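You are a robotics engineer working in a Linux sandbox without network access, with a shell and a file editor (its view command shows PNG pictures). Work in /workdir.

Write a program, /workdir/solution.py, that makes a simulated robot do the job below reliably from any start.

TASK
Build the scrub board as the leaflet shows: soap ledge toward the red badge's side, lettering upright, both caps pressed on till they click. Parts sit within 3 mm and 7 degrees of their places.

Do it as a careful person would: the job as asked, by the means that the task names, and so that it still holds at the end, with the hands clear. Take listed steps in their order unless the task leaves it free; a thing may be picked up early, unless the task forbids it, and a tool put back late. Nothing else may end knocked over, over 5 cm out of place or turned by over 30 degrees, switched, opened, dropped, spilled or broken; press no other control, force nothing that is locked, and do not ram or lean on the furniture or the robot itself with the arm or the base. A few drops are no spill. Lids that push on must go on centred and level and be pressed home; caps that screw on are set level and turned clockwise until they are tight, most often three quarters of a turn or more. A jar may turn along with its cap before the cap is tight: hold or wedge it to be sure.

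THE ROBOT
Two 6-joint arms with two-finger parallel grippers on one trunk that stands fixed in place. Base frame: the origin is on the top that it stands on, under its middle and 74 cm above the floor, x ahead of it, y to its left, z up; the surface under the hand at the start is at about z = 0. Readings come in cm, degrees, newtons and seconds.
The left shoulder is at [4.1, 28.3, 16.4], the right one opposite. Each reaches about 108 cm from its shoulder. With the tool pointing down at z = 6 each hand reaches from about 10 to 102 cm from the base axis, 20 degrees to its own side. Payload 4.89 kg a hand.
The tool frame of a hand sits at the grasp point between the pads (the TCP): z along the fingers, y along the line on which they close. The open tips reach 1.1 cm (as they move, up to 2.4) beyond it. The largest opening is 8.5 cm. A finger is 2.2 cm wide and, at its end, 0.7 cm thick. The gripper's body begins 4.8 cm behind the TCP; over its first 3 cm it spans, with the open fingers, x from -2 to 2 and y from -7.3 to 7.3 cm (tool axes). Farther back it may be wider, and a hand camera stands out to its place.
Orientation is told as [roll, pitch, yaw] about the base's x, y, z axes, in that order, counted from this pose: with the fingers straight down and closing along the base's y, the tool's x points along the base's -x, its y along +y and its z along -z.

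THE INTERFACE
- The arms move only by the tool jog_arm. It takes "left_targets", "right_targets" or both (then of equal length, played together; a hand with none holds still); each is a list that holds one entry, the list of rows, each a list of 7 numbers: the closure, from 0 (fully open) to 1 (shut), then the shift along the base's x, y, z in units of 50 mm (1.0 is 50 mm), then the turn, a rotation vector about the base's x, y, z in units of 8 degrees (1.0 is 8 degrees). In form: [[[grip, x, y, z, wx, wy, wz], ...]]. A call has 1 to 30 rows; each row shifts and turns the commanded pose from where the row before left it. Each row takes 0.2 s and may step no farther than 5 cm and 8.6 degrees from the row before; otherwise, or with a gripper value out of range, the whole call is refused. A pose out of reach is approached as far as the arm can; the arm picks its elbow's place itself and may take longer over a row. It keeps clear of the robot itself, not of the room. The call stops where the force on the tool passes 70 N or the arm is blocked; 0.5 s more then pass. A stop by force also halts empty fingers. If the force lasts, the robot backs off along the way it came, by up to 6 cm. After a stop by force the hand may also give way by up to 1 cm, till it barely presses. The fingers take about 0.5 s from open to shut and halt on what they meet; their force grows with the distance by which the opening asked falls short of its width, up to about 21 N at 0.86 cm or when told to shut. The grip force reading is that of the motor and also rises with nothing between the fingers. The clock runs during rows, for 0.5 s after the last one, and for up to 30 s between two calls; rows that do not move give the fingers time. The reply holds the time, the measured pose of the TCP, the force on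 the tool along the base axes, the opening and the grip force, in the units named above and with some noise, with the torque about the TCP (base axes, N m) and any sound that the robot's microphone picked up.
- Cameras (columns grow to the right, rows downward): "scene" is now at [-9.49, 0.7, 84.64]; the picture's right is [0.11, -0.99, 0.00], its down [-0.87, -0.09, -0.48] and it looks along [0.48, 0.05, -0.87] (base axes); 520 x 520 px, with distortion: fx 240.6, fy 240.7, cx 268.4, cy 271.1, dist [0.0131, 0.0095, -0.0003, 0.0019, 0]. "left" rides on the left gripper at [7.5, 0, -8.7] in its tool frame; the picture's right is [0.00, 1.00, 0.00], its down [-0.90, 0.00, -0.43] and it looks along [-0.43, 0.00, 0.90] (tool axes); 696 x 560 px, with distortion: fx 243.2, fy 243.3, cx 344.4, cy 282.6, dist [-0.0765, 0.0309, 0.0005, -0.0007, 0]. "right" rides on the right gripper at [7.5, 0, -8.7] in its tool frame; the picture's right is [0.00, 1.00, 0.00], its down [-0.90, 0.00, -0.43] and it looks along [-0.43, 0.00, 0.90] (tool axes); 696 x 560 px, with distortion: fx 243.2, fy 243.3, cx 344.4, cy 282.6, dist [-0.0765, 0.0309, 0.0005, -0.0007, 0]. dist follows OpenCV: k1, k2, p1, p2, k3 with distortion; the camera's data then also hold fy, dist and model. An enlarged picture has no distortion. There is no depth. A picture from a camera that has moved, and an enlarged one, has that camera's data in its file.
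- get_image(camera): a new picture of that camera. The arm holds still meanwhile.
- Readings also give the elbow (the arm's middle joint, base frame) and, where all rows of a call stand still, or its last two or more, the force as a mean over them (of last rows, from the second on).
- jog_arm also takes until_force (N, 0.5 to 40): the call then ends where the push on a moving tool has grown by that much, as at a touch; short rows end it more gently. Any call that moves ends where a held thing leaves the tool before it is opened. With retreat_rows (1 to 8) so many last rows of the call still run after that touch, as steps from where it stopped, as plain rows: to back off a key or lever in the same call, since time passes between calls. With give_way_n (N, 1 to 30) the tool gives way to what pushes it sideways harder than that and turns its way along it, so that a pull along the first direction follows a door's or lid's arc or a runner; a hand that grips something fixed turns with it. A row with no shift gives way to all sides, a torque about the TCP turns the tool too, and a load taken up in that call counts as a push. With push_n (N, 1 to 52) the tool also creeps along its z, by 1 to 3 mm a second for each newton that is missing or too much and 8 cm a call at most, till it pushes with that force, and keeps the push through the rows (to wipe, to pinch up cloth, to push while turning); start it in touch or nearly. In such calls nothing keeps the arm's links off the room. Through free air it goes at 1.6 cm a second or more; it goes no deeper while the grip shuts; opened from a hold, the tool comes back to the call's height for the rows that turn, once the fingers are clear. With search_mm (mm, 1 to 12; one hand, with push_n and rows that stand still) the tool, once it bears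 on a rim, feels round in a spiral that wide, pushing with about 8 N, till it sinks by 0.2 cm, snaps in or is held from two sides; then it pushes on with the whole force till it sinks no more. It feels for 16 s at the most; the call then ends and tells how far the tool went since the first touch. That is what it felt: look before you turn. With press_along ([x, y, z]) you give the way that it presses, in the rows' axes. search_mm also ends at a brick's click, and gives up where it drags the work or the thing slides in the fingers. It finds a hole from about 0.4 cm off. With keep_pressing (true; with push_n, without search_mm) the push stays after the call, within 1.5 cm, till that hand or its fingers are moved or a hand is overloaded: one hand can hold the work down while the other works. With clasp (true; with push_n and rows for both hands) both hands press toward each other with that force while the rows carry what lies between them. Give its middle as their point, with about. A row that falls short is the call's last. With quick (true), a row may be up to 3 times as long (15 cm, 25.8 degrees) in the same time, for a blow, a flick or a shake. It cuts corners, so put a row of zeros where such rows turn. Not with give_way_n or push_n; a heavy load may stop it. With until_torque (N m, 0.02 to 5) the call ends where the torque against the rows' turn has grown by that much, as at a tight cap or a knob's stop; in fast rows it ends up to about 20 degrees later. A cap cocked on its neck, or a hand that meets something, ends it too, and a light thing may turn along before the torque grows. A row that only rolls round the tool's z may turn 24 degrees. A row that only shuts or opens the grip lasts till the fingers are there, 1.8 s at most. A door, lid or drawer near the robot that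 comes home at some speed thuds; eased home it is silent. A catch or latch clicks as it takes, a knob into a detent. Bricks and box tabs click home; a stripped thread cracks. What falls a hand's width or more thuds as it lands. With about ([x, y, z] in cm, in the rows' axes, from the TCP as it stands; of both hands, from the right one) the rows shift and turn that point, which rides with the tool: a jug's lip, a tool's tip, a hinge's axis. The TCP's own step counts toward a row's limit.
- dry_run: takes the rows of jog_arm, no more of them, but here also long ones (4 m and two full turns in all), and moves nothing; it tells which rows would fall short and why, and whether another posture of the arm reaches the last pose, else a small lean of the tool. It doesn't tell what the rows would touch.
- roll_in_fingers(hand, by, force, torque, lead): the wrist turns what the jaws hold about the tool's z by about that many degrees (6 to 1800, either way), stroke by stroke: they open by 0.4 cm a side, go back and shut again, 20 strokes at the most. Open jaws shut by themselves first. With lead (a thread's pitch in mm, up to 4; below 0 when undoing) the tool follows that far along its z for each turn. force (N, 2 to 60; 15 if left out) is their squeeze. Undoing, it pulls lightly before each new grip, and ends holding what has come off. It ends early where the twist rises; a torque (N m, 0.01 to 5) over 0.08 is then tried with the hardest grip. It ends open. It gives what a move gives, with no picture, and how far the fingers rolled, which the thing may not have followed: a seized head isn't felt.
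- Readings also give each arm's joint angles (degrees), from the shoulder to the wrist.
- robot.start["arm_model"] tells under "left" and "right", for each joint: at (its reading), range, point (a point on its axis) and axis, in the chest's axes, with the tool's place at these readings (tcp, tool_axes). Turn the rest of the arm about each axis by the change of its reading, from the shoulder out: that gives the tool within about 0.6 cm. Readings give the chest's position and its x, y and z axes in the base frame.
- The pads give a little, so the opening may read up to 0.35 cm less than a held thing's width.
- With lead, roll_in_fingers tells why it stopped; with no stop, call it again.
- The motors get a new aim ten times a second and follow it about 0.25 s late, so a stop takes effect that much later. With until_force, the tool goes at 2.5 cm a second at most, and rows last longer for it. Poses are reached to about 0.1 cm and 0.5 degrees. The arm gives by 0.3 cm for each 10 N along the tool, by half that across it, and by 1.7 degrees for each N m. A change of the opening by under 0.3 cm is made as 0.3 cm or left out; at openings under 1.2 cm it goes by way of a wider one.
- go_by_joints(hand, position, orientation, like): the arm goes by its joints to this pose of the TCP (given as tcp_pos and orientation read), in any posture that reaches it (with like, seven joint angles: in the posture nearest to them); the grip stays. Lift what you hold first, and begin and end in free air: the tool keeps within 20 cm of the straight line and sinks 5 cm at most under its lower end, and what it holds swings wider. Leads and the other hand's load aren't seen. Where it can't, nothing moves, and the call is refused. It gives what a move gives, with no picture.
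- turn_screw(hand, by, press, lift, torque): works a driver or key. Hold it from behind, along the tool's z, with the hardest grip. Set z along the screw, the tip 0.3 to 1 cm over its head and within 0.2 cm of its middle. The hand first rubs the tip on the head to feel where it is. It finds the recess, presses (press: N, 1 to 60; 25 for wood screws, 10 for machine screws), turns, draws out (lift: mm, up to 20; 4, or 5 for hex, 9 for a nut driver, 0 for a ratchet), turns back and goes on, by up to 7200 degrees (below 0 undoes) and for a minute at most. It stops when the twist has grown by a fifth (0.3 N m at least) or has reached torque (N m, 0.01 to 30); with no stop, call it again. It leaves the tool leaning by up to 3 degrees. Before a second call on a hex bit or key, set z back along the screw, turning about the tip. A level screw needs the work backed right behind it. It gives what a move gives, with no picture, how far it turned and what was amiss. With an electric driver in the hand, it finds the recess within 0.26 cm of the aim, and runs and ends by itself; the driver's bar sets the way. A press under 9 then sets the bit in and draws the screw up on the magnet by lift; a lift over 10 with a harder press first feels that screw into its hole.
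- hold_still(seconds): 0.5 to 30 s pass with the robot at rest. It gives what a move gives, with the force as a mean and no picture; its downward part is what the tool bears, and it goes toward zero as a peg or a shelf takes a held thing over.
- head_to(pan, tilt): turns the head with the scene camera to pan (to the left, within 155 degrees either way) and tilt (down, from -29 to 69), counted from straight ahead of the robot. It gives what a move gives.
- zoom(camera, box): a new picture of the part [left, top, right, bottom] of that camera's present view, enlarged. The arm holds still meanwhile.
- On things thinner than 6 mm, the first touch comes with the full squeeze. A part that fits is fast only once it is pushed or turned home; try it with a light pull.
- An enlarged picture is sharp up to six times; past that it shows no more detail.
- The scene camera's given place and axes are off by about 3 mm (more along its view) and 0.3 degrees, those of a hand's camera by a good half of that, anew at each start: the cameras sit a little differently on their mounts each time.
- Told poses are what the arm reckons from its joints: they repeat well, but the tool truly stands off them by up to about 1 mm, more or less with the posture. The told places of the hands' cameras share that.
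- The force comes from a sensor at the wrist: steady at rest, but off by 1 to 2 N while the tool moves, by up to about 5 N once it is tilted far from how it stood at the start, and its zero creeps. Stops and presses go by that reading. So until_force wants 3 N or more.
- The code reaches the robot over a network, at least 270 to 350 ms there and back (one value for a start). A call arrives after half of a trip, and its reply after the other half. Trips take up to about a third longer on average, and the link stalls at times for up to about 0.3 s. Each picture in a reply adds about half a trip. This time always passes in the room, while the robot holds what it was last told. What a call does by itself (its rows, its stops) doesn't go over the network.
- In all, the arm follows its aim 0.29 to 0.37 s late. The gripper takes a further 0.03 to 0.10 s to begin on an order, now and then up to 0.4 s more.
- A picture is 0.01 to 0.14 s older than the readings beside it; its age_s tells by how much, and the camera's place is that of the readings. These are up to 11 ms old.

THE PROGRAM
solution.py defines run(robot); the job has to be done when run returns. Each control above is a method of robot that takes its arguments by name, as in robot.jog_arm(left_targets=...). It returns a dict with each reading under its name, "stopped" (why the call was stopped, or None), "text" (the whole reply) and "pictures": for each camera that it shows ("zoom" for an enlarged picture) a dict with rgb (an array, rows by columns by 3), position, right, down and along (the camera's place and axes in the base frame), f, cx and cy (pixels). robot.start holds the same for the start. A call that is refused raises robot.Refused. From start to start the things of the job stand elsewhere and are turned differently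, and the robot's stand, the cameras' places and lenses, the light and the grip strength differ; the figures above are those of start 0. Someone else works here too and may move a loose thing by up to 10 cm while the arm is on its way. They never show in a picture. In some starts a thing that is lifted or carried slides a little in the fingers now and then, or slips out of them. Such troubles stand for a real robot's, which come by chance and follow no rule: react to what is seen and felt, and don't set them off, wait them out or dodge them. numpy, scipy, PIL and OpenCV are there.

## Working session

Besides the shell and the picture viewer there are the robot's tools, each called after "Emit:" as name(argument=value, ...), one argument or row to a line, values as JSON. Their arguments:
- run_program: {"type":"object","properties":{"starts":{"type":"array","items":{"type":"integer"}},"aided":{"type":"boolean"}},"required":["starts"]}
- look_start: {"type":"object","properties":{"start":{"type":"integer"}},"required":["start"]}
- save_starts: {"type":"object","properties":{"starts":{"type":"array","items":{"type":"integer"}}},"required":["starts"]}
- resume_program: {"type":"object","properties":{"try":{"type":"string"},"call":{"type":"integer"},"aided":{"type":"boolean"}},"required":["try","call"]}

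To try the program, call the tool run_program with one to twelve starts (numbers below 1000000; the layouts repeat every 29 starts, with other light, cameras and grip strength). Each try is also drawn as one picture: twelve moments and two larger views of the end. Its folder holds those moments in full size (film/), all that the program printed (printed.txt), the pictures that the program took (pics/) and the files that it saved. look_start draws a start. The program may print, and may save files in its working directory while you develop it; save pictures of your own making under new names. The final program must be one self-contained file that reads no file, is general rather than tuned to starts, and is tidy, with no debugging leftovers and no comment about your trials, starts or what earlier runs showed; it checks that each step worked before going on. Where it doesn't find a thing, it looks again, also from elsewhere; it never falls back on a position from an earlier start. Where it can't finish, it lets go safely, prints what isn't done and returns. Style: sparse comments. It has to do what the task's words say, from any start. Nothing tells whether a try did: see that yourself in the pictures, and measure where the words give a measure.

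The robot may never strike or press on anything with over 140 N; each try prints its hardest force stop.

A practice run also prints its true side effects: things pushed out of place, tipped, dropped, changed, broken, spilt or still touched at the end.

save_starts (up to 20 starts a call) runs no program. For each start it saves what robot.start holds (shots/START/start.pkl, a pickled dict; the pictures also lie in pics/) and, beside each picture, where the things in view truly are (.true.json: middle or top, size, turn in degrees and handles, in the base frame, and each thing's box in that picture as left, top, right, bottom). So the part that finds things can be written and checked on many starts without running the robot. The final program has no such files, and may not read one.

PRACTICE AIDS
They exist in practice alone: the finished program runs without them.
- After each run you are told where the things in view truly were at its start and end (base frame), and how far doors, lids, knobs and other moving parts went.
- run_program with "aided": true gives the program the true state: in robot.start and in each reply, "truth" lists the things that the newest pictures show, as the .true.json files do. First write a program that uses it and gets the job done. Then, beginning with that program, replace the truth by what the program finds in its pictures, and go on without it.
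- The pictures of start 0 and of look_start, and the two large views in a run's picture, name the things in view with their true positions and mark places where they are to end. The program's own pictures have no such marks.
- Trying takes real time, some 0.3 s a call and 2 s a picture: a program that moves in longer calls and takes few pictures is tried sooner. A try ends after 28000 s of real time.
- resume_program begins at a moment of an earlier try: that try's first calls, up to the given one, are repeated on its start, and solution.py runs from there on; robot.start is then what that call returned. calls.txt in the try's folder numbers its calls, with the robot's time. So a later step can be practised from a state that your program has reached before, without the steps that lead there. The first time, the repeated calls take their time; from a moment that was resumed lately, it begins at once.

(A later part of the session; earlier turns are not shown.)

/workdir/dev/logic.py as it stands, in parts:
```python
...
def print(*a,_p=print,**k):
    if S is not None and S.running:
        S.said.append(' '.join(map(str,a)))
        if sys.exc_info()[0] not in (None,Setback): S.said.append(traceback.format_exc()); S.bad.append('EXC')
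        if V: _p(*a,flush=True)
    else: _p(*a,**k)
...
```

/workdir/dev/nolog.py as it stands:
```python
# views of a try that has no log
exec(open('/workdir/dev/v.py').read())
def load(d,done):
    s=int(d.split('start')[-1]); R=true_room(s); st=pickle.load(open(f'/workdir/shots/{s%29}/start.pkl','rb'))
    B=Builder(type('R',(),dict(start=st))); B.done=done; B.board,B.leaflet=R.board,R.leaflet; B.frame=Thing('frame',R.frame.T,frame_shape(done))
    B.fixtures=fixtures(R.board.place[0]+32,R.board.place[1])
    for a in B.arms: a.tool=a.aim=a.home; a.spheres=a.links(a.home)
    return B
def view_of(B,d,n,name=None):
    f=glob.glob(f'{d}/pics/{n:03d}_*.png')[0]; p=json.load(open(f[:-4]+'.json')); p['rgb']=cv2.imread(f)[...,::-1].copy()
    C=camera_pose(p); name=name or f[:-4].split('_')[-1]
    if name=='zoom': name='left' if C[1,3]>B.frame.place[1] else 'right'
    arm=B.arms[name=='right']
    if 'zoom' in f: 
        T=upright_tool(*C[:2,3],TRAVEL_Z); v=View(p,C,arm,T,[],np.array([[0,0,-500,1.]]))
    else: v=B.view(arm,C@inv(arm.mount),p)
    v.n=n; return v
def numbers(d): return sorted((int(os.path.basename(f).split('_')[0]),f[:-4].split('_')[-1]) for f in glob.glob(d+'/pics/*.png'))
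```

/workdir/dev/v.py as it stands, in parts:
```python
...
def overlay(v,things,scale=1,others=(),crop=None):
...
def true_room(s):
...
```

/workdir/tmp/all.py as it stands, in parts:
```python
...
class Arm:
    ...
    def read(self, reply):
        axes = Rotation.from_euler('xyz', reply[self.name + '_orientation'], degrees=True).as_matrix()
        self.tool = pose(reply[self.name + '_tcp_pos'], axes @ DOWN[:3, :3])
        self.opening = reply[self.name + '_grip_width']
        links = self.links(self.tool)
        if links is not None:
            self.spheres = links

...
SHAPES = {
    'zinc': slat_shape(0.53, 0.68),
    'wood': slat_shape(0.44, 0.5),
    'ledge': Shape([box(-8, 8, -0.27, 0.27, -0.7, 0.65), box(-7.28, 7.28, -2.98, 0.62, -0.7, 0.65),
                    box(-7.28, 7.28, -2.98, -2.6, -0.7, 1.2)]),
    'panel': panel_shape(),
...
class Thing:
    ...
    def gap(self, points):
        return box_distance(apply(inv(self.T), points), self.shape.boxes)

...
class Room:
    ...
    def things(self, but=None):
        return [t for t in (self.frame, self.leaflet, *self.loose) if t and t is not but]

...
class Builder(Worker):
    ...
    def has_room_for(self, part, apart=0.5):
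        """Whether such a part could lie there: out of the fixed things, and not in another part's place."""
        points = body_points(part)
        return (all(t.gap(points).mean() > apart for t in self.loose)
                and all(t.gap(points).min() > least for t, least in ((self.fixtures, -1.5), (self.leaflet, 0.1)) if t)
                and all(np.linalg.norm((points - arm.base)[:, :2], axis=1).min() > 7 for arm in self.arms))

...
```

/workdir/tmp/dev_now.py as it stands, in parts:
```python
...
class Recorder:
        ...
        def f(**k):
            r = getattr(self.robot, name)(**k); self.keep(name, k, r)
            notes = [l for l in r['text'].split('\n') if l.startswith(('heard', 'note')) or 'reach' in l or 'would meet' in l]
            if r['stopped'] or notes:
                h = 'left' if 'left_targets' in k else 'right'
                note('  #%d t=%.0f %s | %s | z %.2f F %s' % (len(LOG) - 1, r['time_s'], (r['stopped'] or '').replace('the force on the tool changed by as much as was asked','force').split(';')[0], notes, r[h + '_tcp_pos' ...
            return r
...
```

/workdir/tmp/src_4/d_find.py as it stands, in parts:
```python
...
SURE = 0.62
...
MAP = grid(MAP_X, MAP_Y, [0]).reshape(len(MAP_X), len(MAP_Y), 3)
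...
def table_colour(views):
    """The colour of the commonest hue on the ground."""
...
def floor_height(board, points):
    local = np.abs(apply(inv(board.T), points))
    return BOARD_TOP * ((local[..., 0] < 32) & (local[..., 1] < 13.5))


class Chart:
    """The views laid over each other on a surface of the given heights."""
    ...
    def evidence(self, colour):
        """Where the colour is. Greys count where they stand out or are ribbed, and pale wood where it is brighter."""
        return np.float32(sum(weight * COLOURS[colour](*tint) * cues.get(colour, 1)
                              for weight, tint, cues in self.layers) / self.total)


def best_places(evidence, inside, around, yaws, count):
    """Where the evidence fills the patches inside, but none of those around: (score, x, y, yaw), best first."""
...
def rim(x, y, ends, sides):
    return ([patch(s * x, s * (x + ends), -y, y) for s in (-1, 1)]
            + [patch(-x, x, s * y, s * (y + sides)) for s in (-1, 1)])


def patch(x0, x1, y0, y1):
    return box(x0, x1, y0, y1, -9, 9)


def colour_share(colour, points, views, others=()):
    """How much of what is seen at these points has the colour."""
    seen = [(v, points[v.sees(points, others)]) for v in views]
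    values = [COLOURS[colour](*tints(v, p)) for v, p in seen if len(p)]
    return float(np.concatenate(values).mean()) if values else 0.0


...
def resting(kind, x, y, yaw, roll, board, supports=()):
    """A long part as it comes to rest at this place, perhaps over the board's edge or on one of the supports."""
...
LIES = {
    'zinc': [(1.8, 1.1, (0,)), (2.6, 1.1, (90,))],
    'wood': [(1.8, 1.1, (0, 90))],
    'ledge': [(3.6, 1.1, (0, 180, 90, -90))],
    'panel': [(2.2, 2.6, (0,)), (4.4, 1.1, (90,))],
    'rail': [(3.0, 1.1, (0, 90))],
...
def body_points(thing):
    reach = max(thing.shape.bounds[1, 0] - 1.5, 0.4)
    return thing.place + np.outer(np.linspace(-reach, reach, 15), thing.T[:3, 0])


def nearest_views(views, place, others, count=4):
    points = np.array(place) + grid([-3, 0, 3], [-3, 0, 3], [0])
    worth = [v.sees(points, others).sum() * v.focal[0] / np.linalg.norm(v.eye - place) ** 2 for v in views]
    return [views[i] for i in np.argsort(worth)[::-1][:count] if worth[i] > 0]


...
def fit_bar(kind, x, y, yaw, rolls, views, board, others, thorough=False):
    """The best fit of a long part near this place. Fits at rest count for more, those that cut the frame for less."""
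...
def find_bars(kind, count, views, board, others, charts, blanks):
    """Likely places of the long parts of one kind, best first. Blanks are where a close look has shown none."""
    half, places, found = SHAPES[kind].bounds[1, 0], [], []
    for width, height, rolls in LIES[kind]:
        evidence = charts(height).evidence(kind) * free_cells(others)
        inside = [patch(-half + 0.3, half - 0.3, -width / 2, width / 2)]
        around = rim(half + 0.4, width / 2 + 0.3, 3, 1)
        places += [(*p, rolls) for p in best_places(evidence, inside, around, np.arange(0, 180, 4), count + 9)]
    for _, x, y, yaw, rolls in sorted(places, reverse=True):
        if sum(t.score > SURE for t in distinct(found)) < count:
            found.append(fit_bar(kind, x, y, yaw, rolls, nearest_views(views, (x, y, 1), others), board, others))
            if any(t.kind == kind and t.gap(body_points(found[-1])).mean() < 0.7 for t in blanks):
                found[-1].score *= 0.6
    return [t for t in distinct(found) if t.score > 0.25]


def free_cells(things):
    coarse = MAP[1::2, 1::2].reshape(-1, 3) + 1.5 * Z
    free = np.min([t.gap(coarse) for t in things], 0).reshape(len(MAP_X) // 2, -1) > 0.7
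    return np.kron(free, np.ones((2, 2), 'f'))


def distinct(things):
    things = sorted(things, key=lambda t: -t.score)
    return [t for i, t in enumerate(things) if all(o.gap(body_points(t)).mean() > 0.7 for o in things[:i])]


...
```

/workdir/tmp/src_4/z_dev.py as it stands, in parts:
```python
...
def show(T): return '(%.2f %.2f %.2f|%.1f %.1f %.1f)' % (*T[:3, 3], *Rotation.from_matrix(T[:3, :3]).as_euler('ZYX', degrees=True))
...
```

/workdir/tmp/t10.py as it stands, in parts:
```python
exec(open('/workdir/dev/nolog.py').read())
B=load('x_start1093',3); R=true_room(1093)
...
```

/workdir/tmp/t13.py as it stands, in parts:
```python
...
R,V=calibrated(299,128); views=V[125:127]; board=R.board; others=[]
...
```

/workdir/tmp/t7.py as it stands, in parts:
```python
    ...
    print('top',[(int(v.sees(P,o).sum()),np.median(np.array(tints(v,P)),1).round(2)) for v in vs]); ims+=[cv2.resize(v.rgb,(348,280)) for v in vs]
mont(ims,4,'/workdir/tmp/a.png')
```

```bash
cd /workdir && cat > tmp/t11.py <<'E'
exec(open('/workdir/dev/nolog.py').read())
d='/workdir/runs/048_start1093'; B=load(d,3); R=true_room(1093)
ns=[n for n,k in numbers(d) if k in('left','right')]
first=[view_of(B,d,n) for n in [n for n in ns if n>0][:8]]
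for a in B.arms: a.grey=table_colour([v for v in first if v.arm is a]); print(a.grey)
views=[view_of(B,d,n) for n in ns if 1192<=n<=1223]
part=resting('zinc',6.3,24.4,77,0,B.board)
near=nearest_views(views,(6.3,24.4,1),B.things()); print([v.n for v in near])
for rolls in ((0,),(90,)):
    t=fit_bar('zinc',6.3,24.4,77,rolls,near,B.board,B.things()); print(rolls,t.score,show(t.T),[colour_share('zinc',body_points(t)+z*Z,near,B.things()) for z in (0,1)])
fixed=B.things(); charts=functools.cache(lambda height: Chart(views, floor_height(B.board, MAP) + height, fixed))
half=8
for width,height,rolls in LIES['zinc']:
    ev=charts(height).evidence('zinc')*free_cells(fixed)
    inside=[patch(-half+0.3,half-0.3,-width/2,width/2)]; around=rim(half+0.4,width/2+0.3,3,1)
    print(np.round(best_places(ev,inside,around,np.arange(0,180,4),14),2).tolist())
ims=[cv2.resize(overlay(v,[part],3,crop=60),(400,400)) for v in near]
e=cv2.resize(np.uint8(np.clip(ev,0,1)*255)[::-1,::-1],None,fx=2,fy=2); e=np.dstack([e]*3)
top=np.hstack(ims); out=np.zeros((400+e.shape[0],max(top.shape[1],e.shape[1]),3),np.uint8); out[:400,:top.shape[1]]=top; out[400:,:e.shape[1]]=e
cv2.imwrite('/workdir/tmp/a.png',out[...,::-1])
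E
python3 tmp/t11.py; sed -n 1,50p src/d_find.py
```

```text
[128.51 128.03 124.59]
[143.26 142.99 138.73]
[1204, 1196, 1202, 1213]
(0,) 0.5613897809242208 (6.17 24.29 1.02) ypr [77.5  0.  -0.1] [0.9956929683685303, 1.0]
(90,) 0.4107670391346069 (6.38 24.28 1.03) ypr [77.6 -0.  90.1] [0.983141303062439, 1.0]
[[0.47, 5.0, 33.0, 144.0], [0.37, 44.25, 18.25, 80.0], [0.37, 6.75, 24.25, 64.0], [0.37, 6.75, 28.25, 92.0], [0.35, 9.75, 34.0, 56.0], [0.35, 8.25, 34.75, 0.0], [0.34, 43.75, -42.0, 84.0], [0.33, 1.5, -35.25, 12.0], [0.33, 13.75, -42.5, 68.0], [0.32, 40.75, 18.75, 80.0], [0.31, 49.25, -51.0, 0.0], [0.31, 42.75, 18.75, 56.0], [0.31, 43.25, -30.25, 84.0], [0.29, 16.0, -1.0, 88.0]]
[[0.47, 5.0, 33.0, 144.0], [0.43, 6.5, 26.0, 84.0], [0.41, 44.25, 17.5, 80.0], [0.38, 8.25, 34.75, 0.0], [0.36, 40.5, 18.75, 80.0], [0.32, 9.25, -36.75, 144.0], [0.3, 42.5, 18.75, 56.0], [0.29, 1.75, -35.25, 12.0], [0.29, 13.75, -42.25, 68.0], [0.28, 12.5, 40.75, 84.0], [0.26, 12.5, 5.75, 72.0], [0.24, 50.25, -51.25, 4.0], [0.24, 43.5, -43.25, 100.0], [0.23, 41.75, -12.5, 68.0]]


# ---------------------------------------------------------------- finding things

SURE = 0.62
CELL = 0.25
MAP_X, MAP_Y = np.arange(-10, 78, CELL), np.arange(-64, 62, CELL)
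MAP = grid(MAP_X, MAP_Y, [0]).reshape(len(MAP_X), len(MAP_Y), 3)


def ramp(values, low, high):
    return np.clip((values - low) / (high - low), 0, 1)


def table_colour(views):
    """The colour of the commonest hue on the ground."""
    points = MAP[::6, ::6].reshape(-1, 3)
    colours = np.vstack([sample(v.soft, v.project(points[v.sees(points)])) for v in views])
    hues, common = np.diff(np.log(colours + 4)), slice(None)
    for reach in (0.15, 0.08, 0.05, 0.05):
        common = np.linalg.norm(hues - np.median(hues[common], 0), axis=1) < reach
    return np.median(colours[common], 0)


def tints(view, points):
    """Red over green, green over blue and brightness, as logarithms and against the grey table."""
    pixels = view.project(points.reshape(-1, 3)).reshape(*points.shape[:-1], 2)
    r, g, b = np.moveaxis(np.log(sample(view.soft, pixels) + 4) - np.log(view.arm.grey + 4), -1, 0)
    return r - g, g - b, g


COLOURS = {
    'board': lambda rg, gb, light: ramp(rg + gb, 0.3, 0.45),
    'dark': lambda rg, gb, light: ramp(rg + gb, 0.35, 0.2) * ramp(rg + gb, -0.4, -0.2) * ramp(light, 0.0, -0.4),
    'white': lambda rg, gb, light: ramp(abs(rg + gb), 0.2, 0.1) * ramp(light, -0.15, 0.5),
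    'zinc': lambda rg, gb, light: ramp(gb, 0.27, 0.12) * ramp(rg, 0.23, 0.1) * ramp(rg + gb, -0.35, -0.15),
    'panel': lambda rg, gb, light: ramp(gb, 0.26, 0.16) * ramp(rg + gb, -0.1, 0.03) * ramp(light, -1.2, -0.7),
    'wood': lambda rg, gb, light: ramp(rg - gb, 0.0, 0.07) * ramp(rg + gb, 0.13, 0.27) * ramp(rg - gb, 0.36, 0.22),
    'ledge': lambda rg, gb, light: ramp(rg + gb, -0.2, -0.45),
    'rail': lambda rg, gb, light: ramp(gb, -0.06, 0.02) * ramp(rg, 0.25, 0.16) * ramp(light, -1.1, -0.6),
    'table': lambda rg, gb, light: ramp(abs(rg) + abs(gb), 0.15, 0.08) * ramp(abs(light + 0.1), 0.8, 0.6),
    'cap': lambda rg, gb, light: ramp(rg - gb, 0.25, 0.45),
}


def floor_height(board, points):
    local = np.abs(apply(inv(board.T), points))
    return BOARD_TOP * ((local[..., 0] < 32) & (local[..., 1] < 13.5))
```

View /workdir/tmp/a.png

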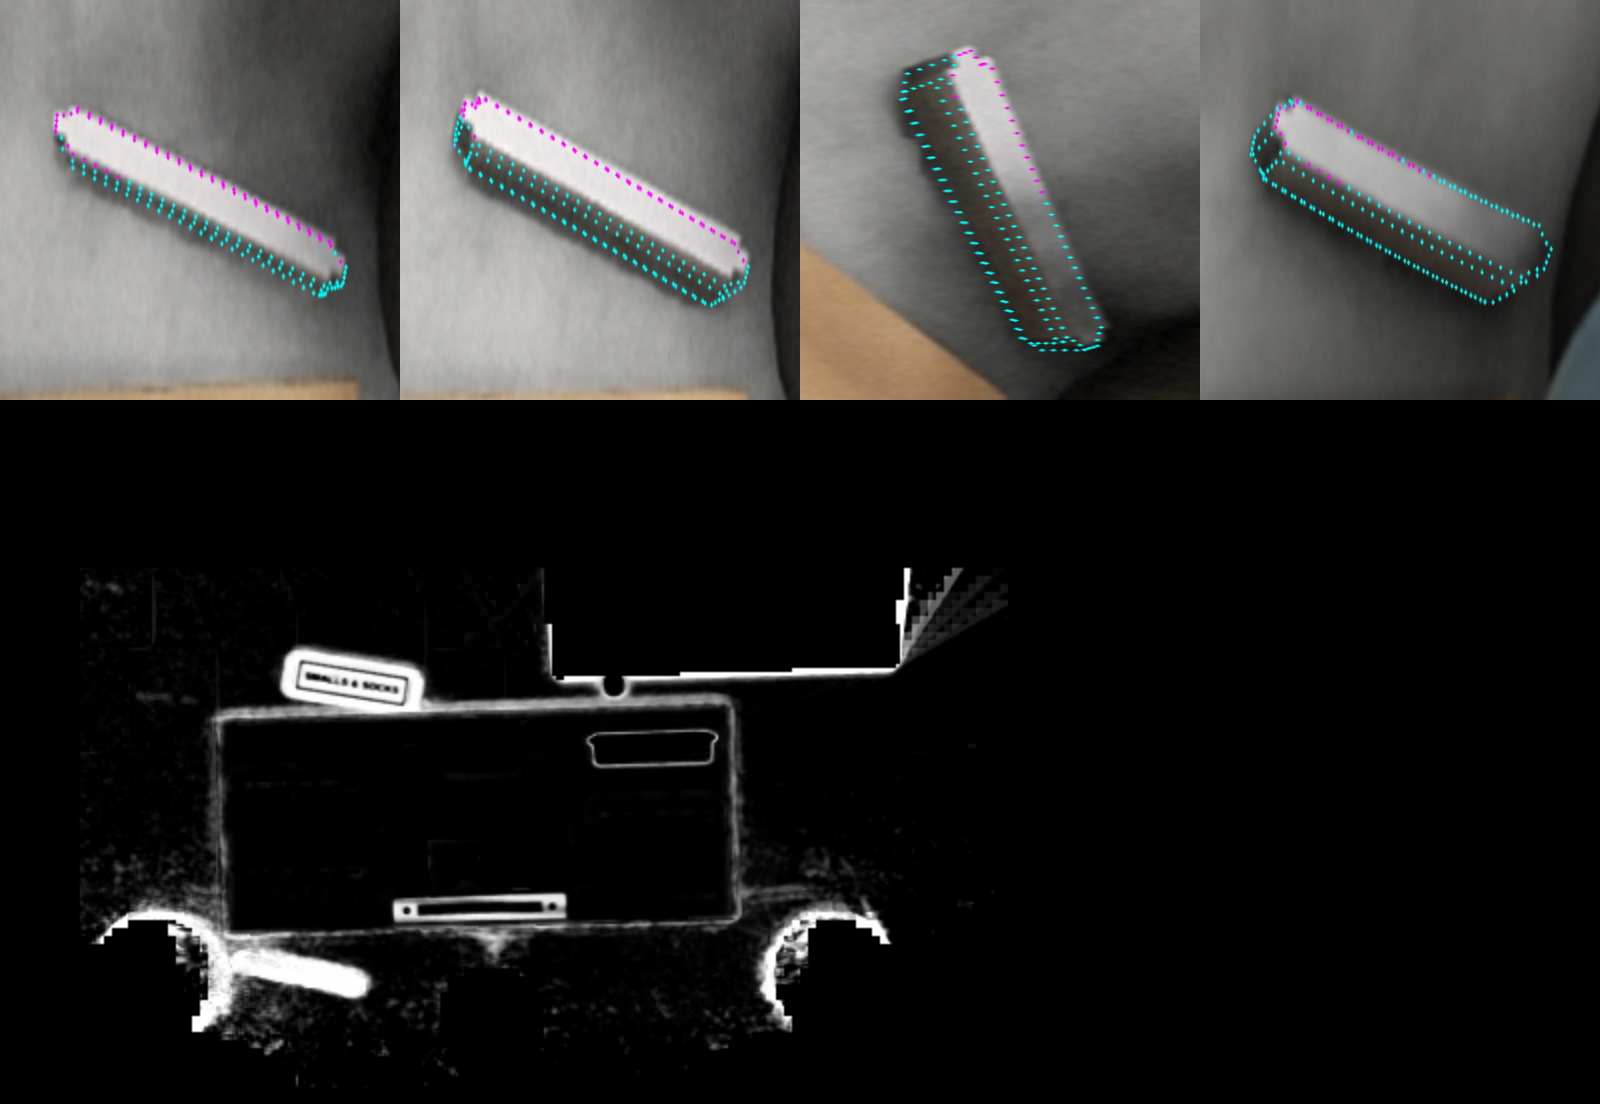

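```bash
cd /workdir && cat > tmp/t12.py <<'E'
exec(open('/workdir/dev/nolog.py').read())
d='/workdir/runs/048_start1093'; B=load(d,3); R=true_room(1093)
ns=[n for n,k in numbers(d) if k in('left','right') and n>0]
first=[view_of(B,d,n) for n in ns[:8]]
for a in B.arms: a.grey=table_colour([v for v in first if v.arm is a])
B.loose=[t for t in R.loose if t.kind!='zinc']
for lo,hi in ((1192,1223),(1147,1178),(1100,1134)):
    views=[view_of(B,d,n) for n in ns if lo<=n<=hi]
    fixed=[B.frame,B.leaflet]; charts=functools.cache(lambda height: Chart(views, floor_height(B.board, MAP) + height, fixed))
    t=time.time(); f=find_bars('zinc',1,views,B.board,B.things(),charts,[])
    print(len(views),'%.1fs'%(time.time()-t),[(round(t.score,2),show(t.T),B.has_room_for(t)) for t in f[:4]])
E
python3 tmp/t12.py
python3 - <<'E'
p='/workdir/src/d_find.py'; s=open(p).read()
old=s[s.index("    half, places, found = SHAPES[kind].bounds[1, 0], [], []"):s.index("def free_cells(things):")]
new='''    def places(margin):
        for width, height, rolls in LIES[kind]:
            evidence = charts(height).evidence(kind) * free_cells(others)
            inside = [patch(-half + 0.3, half - 0.3, -width / 2, width / 2)]
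            around = rim(half + margin + 0.1, width / 2 + margin, 3, 1)
            yield from ((*p, rolls) for p in best_places(evidence, inside, around, np.arange(0, 180, 4), count + 9))

    half, found = SHAPES[kind].bounds[1, 0], []
    for margin in (0.3, 1.0):
        for _, x, y, yaw, rolls in sorted(places(margin), reverse=True):
            found.append(fit_bar(kind, x, y, yaw, rolls, nearest_views(views, (x, y, 1), others), board, others))
            if any(t.kind == kind and t.gap(body_points(found[-1])).mean() < 0.7 for t in blanks):
                found[-1].score *= 0.6
            if sum(t.score > SURE for t in distinct(found)) >= count:
                break
        else:
            continue
        break
    return [t for t in distinct(found) if t.score > 0.25]


'''
new='''    def places(margin):
        for width, height, rolls in LIES[kind]:
            evidence = charts(height).evidence(kind) * free_cells(others)
            inside = [patch(-half + 0.3, half - 0.3, -width / 2, width / 2)]
            around = rim(half + margin + 0.1, width / 2 + margin, 3, 1)
            yield from ((*p, rolls) for p in best_places(evidence, inside, around, np.arange(0, 180, 4), count + 9))

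    half, found = SHAPES[kind].bounds[1, 0], []
    for _, x, y, yaw, rolls in (p for margin in (0.3, 1.0) for p in sorted(places(margin), reverse=True)):
        found.append(fit_bar(kind, x, y, yaw, rolls, nearest_views(views, (x, y, 1), others), board, others))
        if any(t.kind == kind and t.gap(body_points(found[-1])).mean() < 0.7 for t in blanks):
            found[-1].score *= 0.6
        if sum(t.score > SURE for t in distinct(found)) >= count:
            break
    return [t for t in distinct(found) if t.score > 0.25]


'''
s=s.replace(old,new); open(p,'w').write(s)
E
echo after; python3 tmp/t12.py; sed -n '/^def distinct/,/^def find_caps/p' src/d_find.py; cat dev/bench.py
```

```text
16 6.4s [(np.float64(0.35), '(38.86 26.48 1.32) ypr [92.   0.5 21.7]', True), (np.float64(0.33), '(7.43 23.91 1.47) ypr [65.3 -2.8 -9.1]', True), (np.float64(0.31), '(9.61 34.18 1.01) ypr [57.8  0.  -0. ]', True), (np.float64(0.3), '(12.46 41.53 0.96) ypr [83.8  1.8 90. ]', False)]
16 6.4s [(np.float64(0.51), '(50.84 -52.03 0.95) ypr [151.5  -0.1   0.1]', False), (np.float64(0.35), '(38.90 25.00 1.05) ypr [92.1 -1.3 18.8]', True), (np.float64(0.32), '(12.87 41.32 1.47) ypr [85.1  3.4  0. ]', False), (np.float64(0.32), '(38.94 2.15 1.72) ypr [83.6 -0.4 90. ]', True)]
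16 6.4s [(np.float64(0.36), '(38.89 25.91 1.33) ypr [92.   0.4 21.7]', True), (np.float64(0.33), '(10.14 35.43 1.05) ypr [55.2 -0.  -0. ]', True), (np.float64(0.32), '(12.85 42.25 0.99) ypr [90.3 -0.   0. ]', False), (np.float64(0.31), '(6.45 24.18 1.02) ypr [71.4  0.  -0. ]', True)]
after
16 12.0s [(np.float64(0.49), '(45.11 -41.80 1.11) ypr [91.9 -0.  -0.1]', False), (np.float64(0.42), '(39.09 24.98 1.67) ypr [92.1  1.7 96.7]', True), (np.float64(0.41), '(39.64 2.12 1.39) ypr [91.6  0.  21.1]', True), (np.float64(0.37), '(6.50 26.73 0.89) ypr [77.8  0.5  6.8]', True)]
16 12.3s [(np.float64(0.51), '(50.84 -52.03 0.95) ypr [151.5  -0.1   0.1]', False), (np.float64(0.43), '(39.81 2.13 1.77) ypr [91.7  0.9 94.7]', True), (np.float64(0.4), '(39.14 24.42 1.53) ypr [92.4  2.2 94.6]', True), (np.float64(0.37), '(44.24 -41.15 0.97) ypr [91.6  0.1  0.1]', True)]
16 11.5s [(np.float64(0.41), '(39.65 2.05 1.35) ypr [91.7  0.1 21.5]', True), (np.float64(0.4), '(39.11 24.73 1.61) ypr [92.   1.7 92.3]', True), (np.float64(0.33), '(10.14 35.43 1.05) ypr [55.2 -0.  -0. ]', True), (np.float64(0.33), '(12.47 41.93 0.52) ypr [89.8 -0.  89.9]', False)]
def distinct(things):
    things = sorted(things, key=lambda t: -t.score)
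    return [t for i, t in enumerate(things) if all(o.gap(body_points(t)).mean() > 0.7 for o in things[:i])]


def find_caps(views, others, charts):
exec(open('/workdir/dev/r.py').read())
def dataset(d):
    s=int(d.split('start')[-1]); ex=[]
    if os.path.exists(d+'/survey.pkl'):
        B=Builder(type('R',(),dict(start=pickle.load(open(f'/workdir/shots/{s%29}/start.pkl','rb')))))
        V=[]
        for o in pickle.load(open(d+'/survey.pkl','rb')):
            a=B.arms[o['hand']=='right']; b=B.other(a); a.tool=o['tool']; b.tool=o['other']; b.spheres=b.links(b.tool); V.append(B.view(a,a.tool,o['pic'])); ex+=o['truth'] or []
        for a in B.arms: a.grey=table_colour([v for v in V if v.arm is a])
    else:
        R,V=all_views(d,8); B=Builder(type('R',(),dict(start=pickle.load(open(f'/workdir/shots/{s%29}/start.pkl','rb'))))); 
    f=f'/workdir/tmp/truth{s%29}.json'
    return s,B,V,truth_of(s,ex+(json.load(open(f)) if os.path.exists(f) else []))
def one(d):
    s,B,V,tr=dataset(d); t0=time.time()
    B.board=find_board(V); B.frame=find_frame(frame_shape(0),V,B.board); B.leaflet=find_leaflet(V,B.board)
    if B.leaflet.score<0.5: B.leaflet=None
    sure,doubted=[],[]
    def fake(part):
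        t=min((t for t in tr if t['kind']==part.kind),key=lambda t:np.linalg.norm(part.place-t['centre']),default=None)
        ok=t is not None and np.linalg.norm(part.place-t['centre'])<1.5
        doubted.append('%s%.2f%s'%(part.kind,part.score,'+' if ok else '-(%d,%d)'%tuple(part.place[:2])))
        B.loose=[o for o in B.loose if o is not part]+([part] if ok else [])
        if not ok: B.blanks.append(part)
        return (part if ok else None),[]
    B.inspect=fake
    B.blanks=[]; B.locate_parts(V)
    out=[]
    for t in tr:
        if t['kind'] in LIES or t['kind']=='cap':
            e=min([np.linalg.norm(p.place-t['centre']) for p in B.loose if p.kind==t['kind']],default=99)
            if e>(0.9 if t['kind']=='cap' else 0.4): out.append('MISS %s(%d,%d) %.1f'%(t['kind'],*t['centre'][:2],e))
    for p in B.loose:
        if min([np.linalg.norm(p.place-t['centre']) for t in tr if t['kind']==p.kind],default=99)>1.5: out.append('EXTRA %s%.2f(%d,%d)'%(p.kind,p.score,*p.place[:2]))
    return '%d(%d) b%.2f f%.2f l%.2f n%d %s %s %ds'%(s,s%29,B.board.score,B.frame.score,B.leaflet.score if B.leaflet else 0,len(B.loose),' '.join(out),' '.join(doubted),time.time()-t0)
if __name__=='__main__':
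    import multiprocessing as mp
    ds=[d for a in sys.argv[1:] for d in sorted(glob.glob('/workdir/runs/'+a))]
    with mp.Pool(2) as p:
        for r in p.imap(one,ds): _print(r)
```

```bash
cd /workdir && sed -n 55,175p src/c_vision.py; sed -n '/^def free_cells/,/^def distinct/p' src/d_find.py; ls runs | grep -c start; df -h /workdir | tail -1
```

```text
def sample(image, pixels):
    maps = pixels.astype(np.float32).reshape(len(pixels), -1, 2)
    values = cv2.remap(image, maps, None, cv2.INTER_LINEAR, borderMode=cv2.BORDER_REPLICATE)
    return values.reshape(*pixels.shape[:-1], -1)


def visible_edges(thing, view, others):
    e, eye = thing.shape.edges, apply(inv(thing.T), view.eye)
    rays = eye - e[:, :3]
    rays /= np.linalg.norm(rays, axis=1, keepdims=True)
    first, second = (rays * e[:, 6:9]).sum(1) > 0, (rays * e[:, 9:12]).sum(1) > 0
    e = e[((first != second) | (first & (e[:, 12] > 0))) & (np.abs((rays * e[:, 3:6]).sum(1)) < 0.97)]
    e = e[~hidden_by(e[:, :3], eye, thing.shape.solid, -0.02)]
    return e[view.sees(apply(thing.T, e[:, :3]), others)]


def edge_profiles(view, T, edges, reach, camera_reach=0.0):
    """For each edge point: how its pixel moves with the thing and with the camera, how far it may be off,
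    and the picture's slope in steps of a pixel across the edge."""
    points = apply(T, edges[:, :3])
    pixels = view.project(points)
    along = view.project(points + 0.02 * edges[:, 3:6] @ T[:3, :3].T) - pixels
    along /= np.linalg.norm(along, axis=1, keepdims=True) + 1e-12
    across = along[:, ::-1] * (1, -1)
    moves = np.column_stack([((view.project(points + 0.01 * a) - pixels) * across).sum(1) * 100 for a in (X, Y, Z)])
    by_thing, by_camera = (np.hstack([moves @ axes, np.radians(np.cross(points - centre, moves) @ axes)])
                           for centre, axes in ((T[:3, 3], T[:3, :3]), (view.eye, -view.tool[:3, :3])))
    spread = np.clip(np.linalg.norm(np.hstack([by_thing * reach, by_camera * camera_reach]), axis=1), 1.0, 25)
    n = math.ceil(2 * spread.max()) + 2
    spots = pixels[:, None] + np.arange(-n, n + 1)[:, None] * across[:, None]
    profile = sum(sample(view.soft, spots + k * along[:, None]) for k in (-1.2, 0, 1.2)) / 3
    profile /= profile.mean(1, keepdims=True) + 16
    return by_thing, by_camera, spread, np.linalg.norm(profile[:, 2:] - profile[:, :-2], axis=2) / 2


def peaks(slope):
    """The strength of each peak of the slopes, and its offset from their middle."""
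    before, here, after = slope[:, :-2], slope[:, 1:-1], slope[:, 2:]
    strength = np.where((here >= before) & (here > after), here ** 2 / (here ** 2 + 0.035 ** 2), 0)
    fine = 0.5 * (before - after) / np.minimum(before - 2 * here + after, -1e-6) * (strength > 0)
    return strength, np.arange(here.shape[1]) - here.shape[1] // 2 + fine


def balance(edges):
    """Weights by which the few edges across a thing count as much as those along it."""
    along = np.abs(edges[:, 3]) > 0.9
    return np.where(along, 0.5 / (along.mean() + 0.1), 0.5 / (1.1 - along.mean()))


def search(thing, doubt, views, others):
    """Tries all shifts and turns within the doubt, two at a time, and keeps those that meet the most edges."""
    tables = []
    for v in views:
        edges = visible_edges(thing, v, others)
        if len(edges) > 5:
            jacobian, _, spread, slope = edge_profiles(v, thing.T, edges, doubt)
            width = 2 * math.ceil(np.median(spread) / 5) + 1
            near = cv2.dilate(np.float32(peaks(slope)[0]), np.ones((1, width - 2 or 1)))
            near = cv2.GaussianBlur(near, (0, 0), width / 4, sigmaY=0.01)
            tables.append((jacobian * doubt, near * balance(edges)[:, None]))
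    best, steps = np.zeros(6), grid(*[np.linspace(-2, 2, 17)] * 2, [0])[:, :2]
    for pair in ((1, 5), (0, 2), (1, 3), (2, 4), (1, 5), (0, 4)):
        tries = np.tile(best, (len(steps), 1))
        tries[:, pair] = steps
        votes = -0.004 * (tries ** 2).sum(1) * sum(len(j) for j, _ in tables)
        for jacobian, near in tables:
            columns = np.clip(np.rint(jacobian @ tries.T).astype(int) + near.shape[1] // 2, 0, near.shape[1] - 1)
            votes += np.take_along_axis(near, columns, 1).sum(0)
        best = tries[votes.argmax()]
    thing.T = thing.T @ nudge(best * doubt)


def adjust(things, doubts, views, others=(), arms=(), shares=(1, 0.7, 0.5, 0.35, 0.2, 0.1, 0.05, 0)):
    """Moves the things, and the cameras of these arms, till the edges lie on those in the views.
    A doubt tells how far off a thing may be, along and about its own axes."""
    doubt = np.array(list(doubts) + [CAMERA_DOUBT] * len(arms), float)
    change = np.array([np.zeros(6)] * len(things) + [arm.camera_fix for arm in arms])
    starts = [t.T for t in things]
    for k, share in enumerate(shares):
        if k % 3 == 0:
            seen = [(i, v, visible_edges(t, v, [o for o in (*others, *things) if o is not t and o.kind != 'board']))
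                    for i, t in enumerate(things) for v in views]
        rows = []
        for i, v, e in seen:
            if len(e) > 5:
                by_thing, by_camera, spread, slope = edge_profiles(v, things[i].T, e, share * doubt[i],
                                                                   share * CAMERA_DOUBT * (v.arm in arms))
                strength, offset = peaks(slope)
                best = np.arange(len(e)), (strength * np.exp(-0.5 * (offset / spread[:, None]) ** 2)).argmax(1)
                jacobian = np.zeros((len(e), *doubt.shape))
                jacobian[:, i] = by_thing
                if v.arm in arms:
                    jacobian[:, len(things) + arms.index(v.arm)] = by_camera
                rows.append((np.full(len(e), i), balance(e), jacobian.reshape(len(e), -1), spread, offset[best],
                             strength[best]))
        if not rows:
            return
        owner, worth, jacobian, spread, offset, strength = map(np.concatenate, zip(*rows))
        rest = offset
        for tight in (1, 0.6, 0.4):
            weighted = jacobian.T * strength / ((tight * spread) ** 2 + rest ** 2) / 4
            step = np.linalg.solve(weighted @ jacobian + np.diag(doubt.ravel() ** -2),
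                                   weighted @ offset - (change / doubt ** 2).ravel())
            rest = offset - jacobian @ step
        change += step.reshape(-1, 6)
        for t, start, c in zip(things, starts, change):
            t.T = start @ nudge(c)
        for arm, c in zip(arms, change[len(things):]):
            arm.camera_fix = c.copy()
        for v in views if arms else ():
            v.correct()
    for i, t in enumerate(things):
        agreement = (worth * strength * np.exp(-0.5 * (rest / 0.9) ** 2))[owner == i]
        t.score = float(agreement.sum() / (worth[owner == i].sum() + 5))


def fit(guess, doubt, views, others=()):
    thing, doubt = guess.at(guess.T), np.array(doubt, float)
    search(thing, doubt, views, others)
    adjust([thing], [doubt], views, others, shares=(0.3, 0.2, 0.12, 0.06, 0))
    return thing
def free_cells(things):
    coarse = MAP[1::2, 1::2].reshape(-1, 3) + 1.5 * Z
    free = np.min([t.gap(coarse) for t in things], 0).reshape(len(MAP_X) // 2, -1) > 0.7
    return np.kron(free, np.ones((2, 2), 'f'))


def distinct(things):
190
/dev/vda        252G   18G   64G  22% /
```

```bash
cd /workdir && python3 - <<'E'
p='/workdir/src/d_find.py'; s=open(p).read()
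old="""            evidence = charts(height).evidence(kind) * free_cells(others)
            inside = [patch(-half + 0.3, half - 0.3, -width / 2, width / 2)]
"""
new="""            evidence = charts(height).evidence(kind) * free
            inside = [patch(-half + 0.3, half - 0.3, -width / 2, width / 2)]
"""
assert old in s; s=s.replace(old,new)
old="""    half, found = SHAPES[kind].bounds[1, 0], []
"""
new="""    half, found, free = SHAPES[kind].bounds[1, 0], [], free_cells(others)
    for arm in {v.arm for v in views}:
        free *= np.linalg.norm((MAP - arm.base)[..., :2], axis=2) > 10
"""
assert old in s; s=s.replace(old,new); open(p,'w').write(s)
E
cat >> tmp/t12.py <<'E'
    ev=charts(1.1).evidence('zinc')*free_cells(B.things())
    for arm in B.arms: ev*=np.linalg.norm((MAP-arm.base)[...,:2],axis=2)>10
    for m in (0.3,1.0):
      for w in (1.8,2.6): print('   ',m,w,np.round(best_places(ev,[patch(-7.7,7.7,-w/2,w/2)],rim(8.1+m,w/2+m,3,1),np.arange(0,180,4),4),2).tolist())
E
python3 tmp/t12.py
```

```text
16 13.7s [(np.float64(0.56), '(6.17 24.28 1.04) ypr [77.5 -0.  -0.1]', True), (np.float64(0.51), '(44.56 17.80 0.86) ypr [80.9  0.   0. ]', False), (np.float64(0.49), '(45.11 -41.80 1.11) ypr [91.9 -0.  -0.1]', False), (np.float64(0.42), '(39.09 24.98 1.67) ypr [92.1  1.7 96.7]', True)]
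    0.3 1.8 [[0.52, 6.25, 24.25, 84.0], [0.35, 39.0, 26.0, 96.0], [0.34, 43.75, -42.0, 84.0], [0.32, 39.25, 2.25, 84.0]]
    0.3 2.6 [[0.6, 6.25, 24.25, 80.0], [0.28, 39.25, 2.25, 84.0], [0.28, 38.75, 20.25, 80.0], [0.24, 38.5, 28.5, 104.0]]
    1.0 1.8 [[0.8, 6.25, 23.75, 80.0], [0.38, 39.0, 25.0, 92.0], [0.36, 39.5, 2.25, 92.0], [0.35, 43.75, -41.75, 92.0]]
    1.0 2.6 [[0.82, 6.5, 24.25, 76.0], [0.29, 39.0, 25.0, 92.0], [0.28, 39.5, 2.25, 88.0], [0.25, 50.25, -51.25, 4.0]]
16 14.4s [(np.float64(0.56), '(6.19 24.35 0.96) ypr [77.4 -0.  -0.1]', True), (np.float64(0.51), '(50.84 -52.03 0.95) ypr [151.5  -0.1   0.1]', False), (np.float64(0.44), '(44.69 17.48 0.98) ypr [77.4 -0.   0. ]', False), (np.float64(0.43), '(39.81 2.13 1.77) ypr [91.7  0.9 94.7]', True)]
    0.3 1.8 [[0.54, 49.75, -53.0, 148.0], [0.49, 6.5, 24.5, 88.0], [0.34, 39.0, 26.0, 96.0], [0.34, 43.75, -42.0, 84.0]]
    0.3 2.6 [[0.57, 6.5, 24.5, 80.0], [0.43, 50.0, -53.25, 148.0], [0.28, 39.25, 2.25, 84.0], [0.26, 39.0, 21.5, 80.0]]
    1.0 1.8 [[0.79, 6.5, 24.0, 76.0], [0.55, 50.25, -53.25, 148.0], [0.38, 39.0, 25.0, 92.0], [0.37, 39.5, 2.25, 92.0]]
    1.0 2.6 [[0.83, 6.5, 24.25, 76.0], [0.43, 50.0, -53.25, 148.0], [0.3, 39.0, 25.0, 92.0], [0.28, 39.5, 2.25, 88.0]]
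16 16.2s [(np.float64(0.52), '(44.55 17.79 0.84) ypr [81.   0.  -0.1]', False), (np.float64(0.52), '(6.17 24.29 1.03) ypr [77.6  0.1 -0.2]', True), (np.float64(0.41), '(39.65 2.05 1.35) ypr [91.7  0.1 21.5]', True), (np.float64(0.4), '(39.11 24.73 1.61) ypr [92.   1.7 92.3]', True)]
    0.3 1.8 [[0.51, 6.25, 24.0, 84.0], [0.36, 39.0, 26.0, 96.0], [0.34, 43.75, -42.0, 84.0], [0.32, 39.25, 2.25, 84.0]]
    0.3 2.6 [[0.61, 6.25, 24.25, 80.0], [0.29, 39.25, 2.25, 84.0], [0.28, 38.75, 20.25, 80.0], [0.24, 43.5, -43.25, 100.0]]
    1.0 1.8 [[0.81, 6.25, 23.75, 80.0], [0.38, 39.0, 25.0, 92.0], [0.36, 43.75, -41.75, 92.0], [0.36, 39.5, 2.25, 92.0]]
    1.0 2.6 [[0.82, 6.25, 24.0, 80.0], [0.3, 39.0, 25.25, 92.0], [0.28, 39.5, 2.25, 88.0], [0.25, 50.25, -51.25, 4.0]]
```

```bash
cd /workdir && ls && cat build.sh && tail -30 tmp/l0.txt && wc -l src/*.py && pgrep -af logic.py
```

```text
__pycache__
_m.py
build.sh
dev
drop_build.sh
ev.sh
lg.sh
m2.py
meas.py
mont.py
pics
resume_build.sh
runs
shots
solution.py
src
start0
stop_build.sh
tab.py
tab2.py
tab3.py
tmp
#!/bin/sh
cd /workdir
if [ "$1" = final ]; then cat src/[a-x]_*.py > solution.py; else cat src/[a-z]_*.py > solution.py; fi
python3 -m py_compile solution.py && wc -l solution.py
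100 L13 OK 150s moves 329 setbacks 3 {} []
101 L14 OK 133s moves 311 setbacks 4 {} []
102 L15 OK 119s moves 249 setbacks 1 {} []
103 L16 OK 93s moves 253 setbacks 1 {} []
104 L17 OK 125s moves 245 setbacks 1 {} []
/workdir/tmp/all.py:1422: UserWarning: Gimbal lock detected. Setting third angle to zero since it is not possible to uniquely determine all angles.
  self.follow(arm, path or straight(arm.aim, at_height(arm.aim, TRAVEL_Z), 2.5))
105 L18 OK 130s moves 377 setbacks 5 {} [('hand-frame', 'move<lay_down<set_down<regrip<do_step'), ('hand-frame', 'rise<lay_down<set_down<regrip<do_step')]
106 L19 OK 121s moves 267 setbacks 2 {} []
107 L20 OK 163s moves 380 setbacks 4 {'Step 12: the cap had to be raked out.': 1} []
108 L21 OK 162s moves 235 setbacks 0 {} []
/workdir/tmp/all.py:1415: UserWarning: Gimbal lock detected. Setting third angle to zero since it is not possible to uniquely determine all angles.
  if not self.follow(arm, path):
109 L22 OK 220s moves 628 setbacks 15 {} [('hand-frame', 'move<lay_down<set_down<regrip<do_step')]
110 L23 OK 90s moves 281 setbacks 2 {} []
111 L24 OK 99s moves 374 setbacks 3 {} []
112 L25 OK 157s moves 338 setbacks 4 {} []
113 L26 OK 112s moves 330 setbacks 3 {} []
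114 L27 OK 159s moves 395 setbacks 6 {} []
115 L28 OK 217s moves 450 setbacks 8 {} []
116 L0 OK 137s moves 383 setbacks 5 {} []
117 L1 OK 133s moves 309 setbacks 3 {} []
118 L2 OK 106s moves 344 setbacks 5 {} []
   241 src/a_base.py
   149 src/b_shapes.py
   175 src/c_vision.py
   375 src/d_find.py
   413 src/e_room.py
   583 src/f_job.py
    89 src/z_dev.py
  2025 total
```

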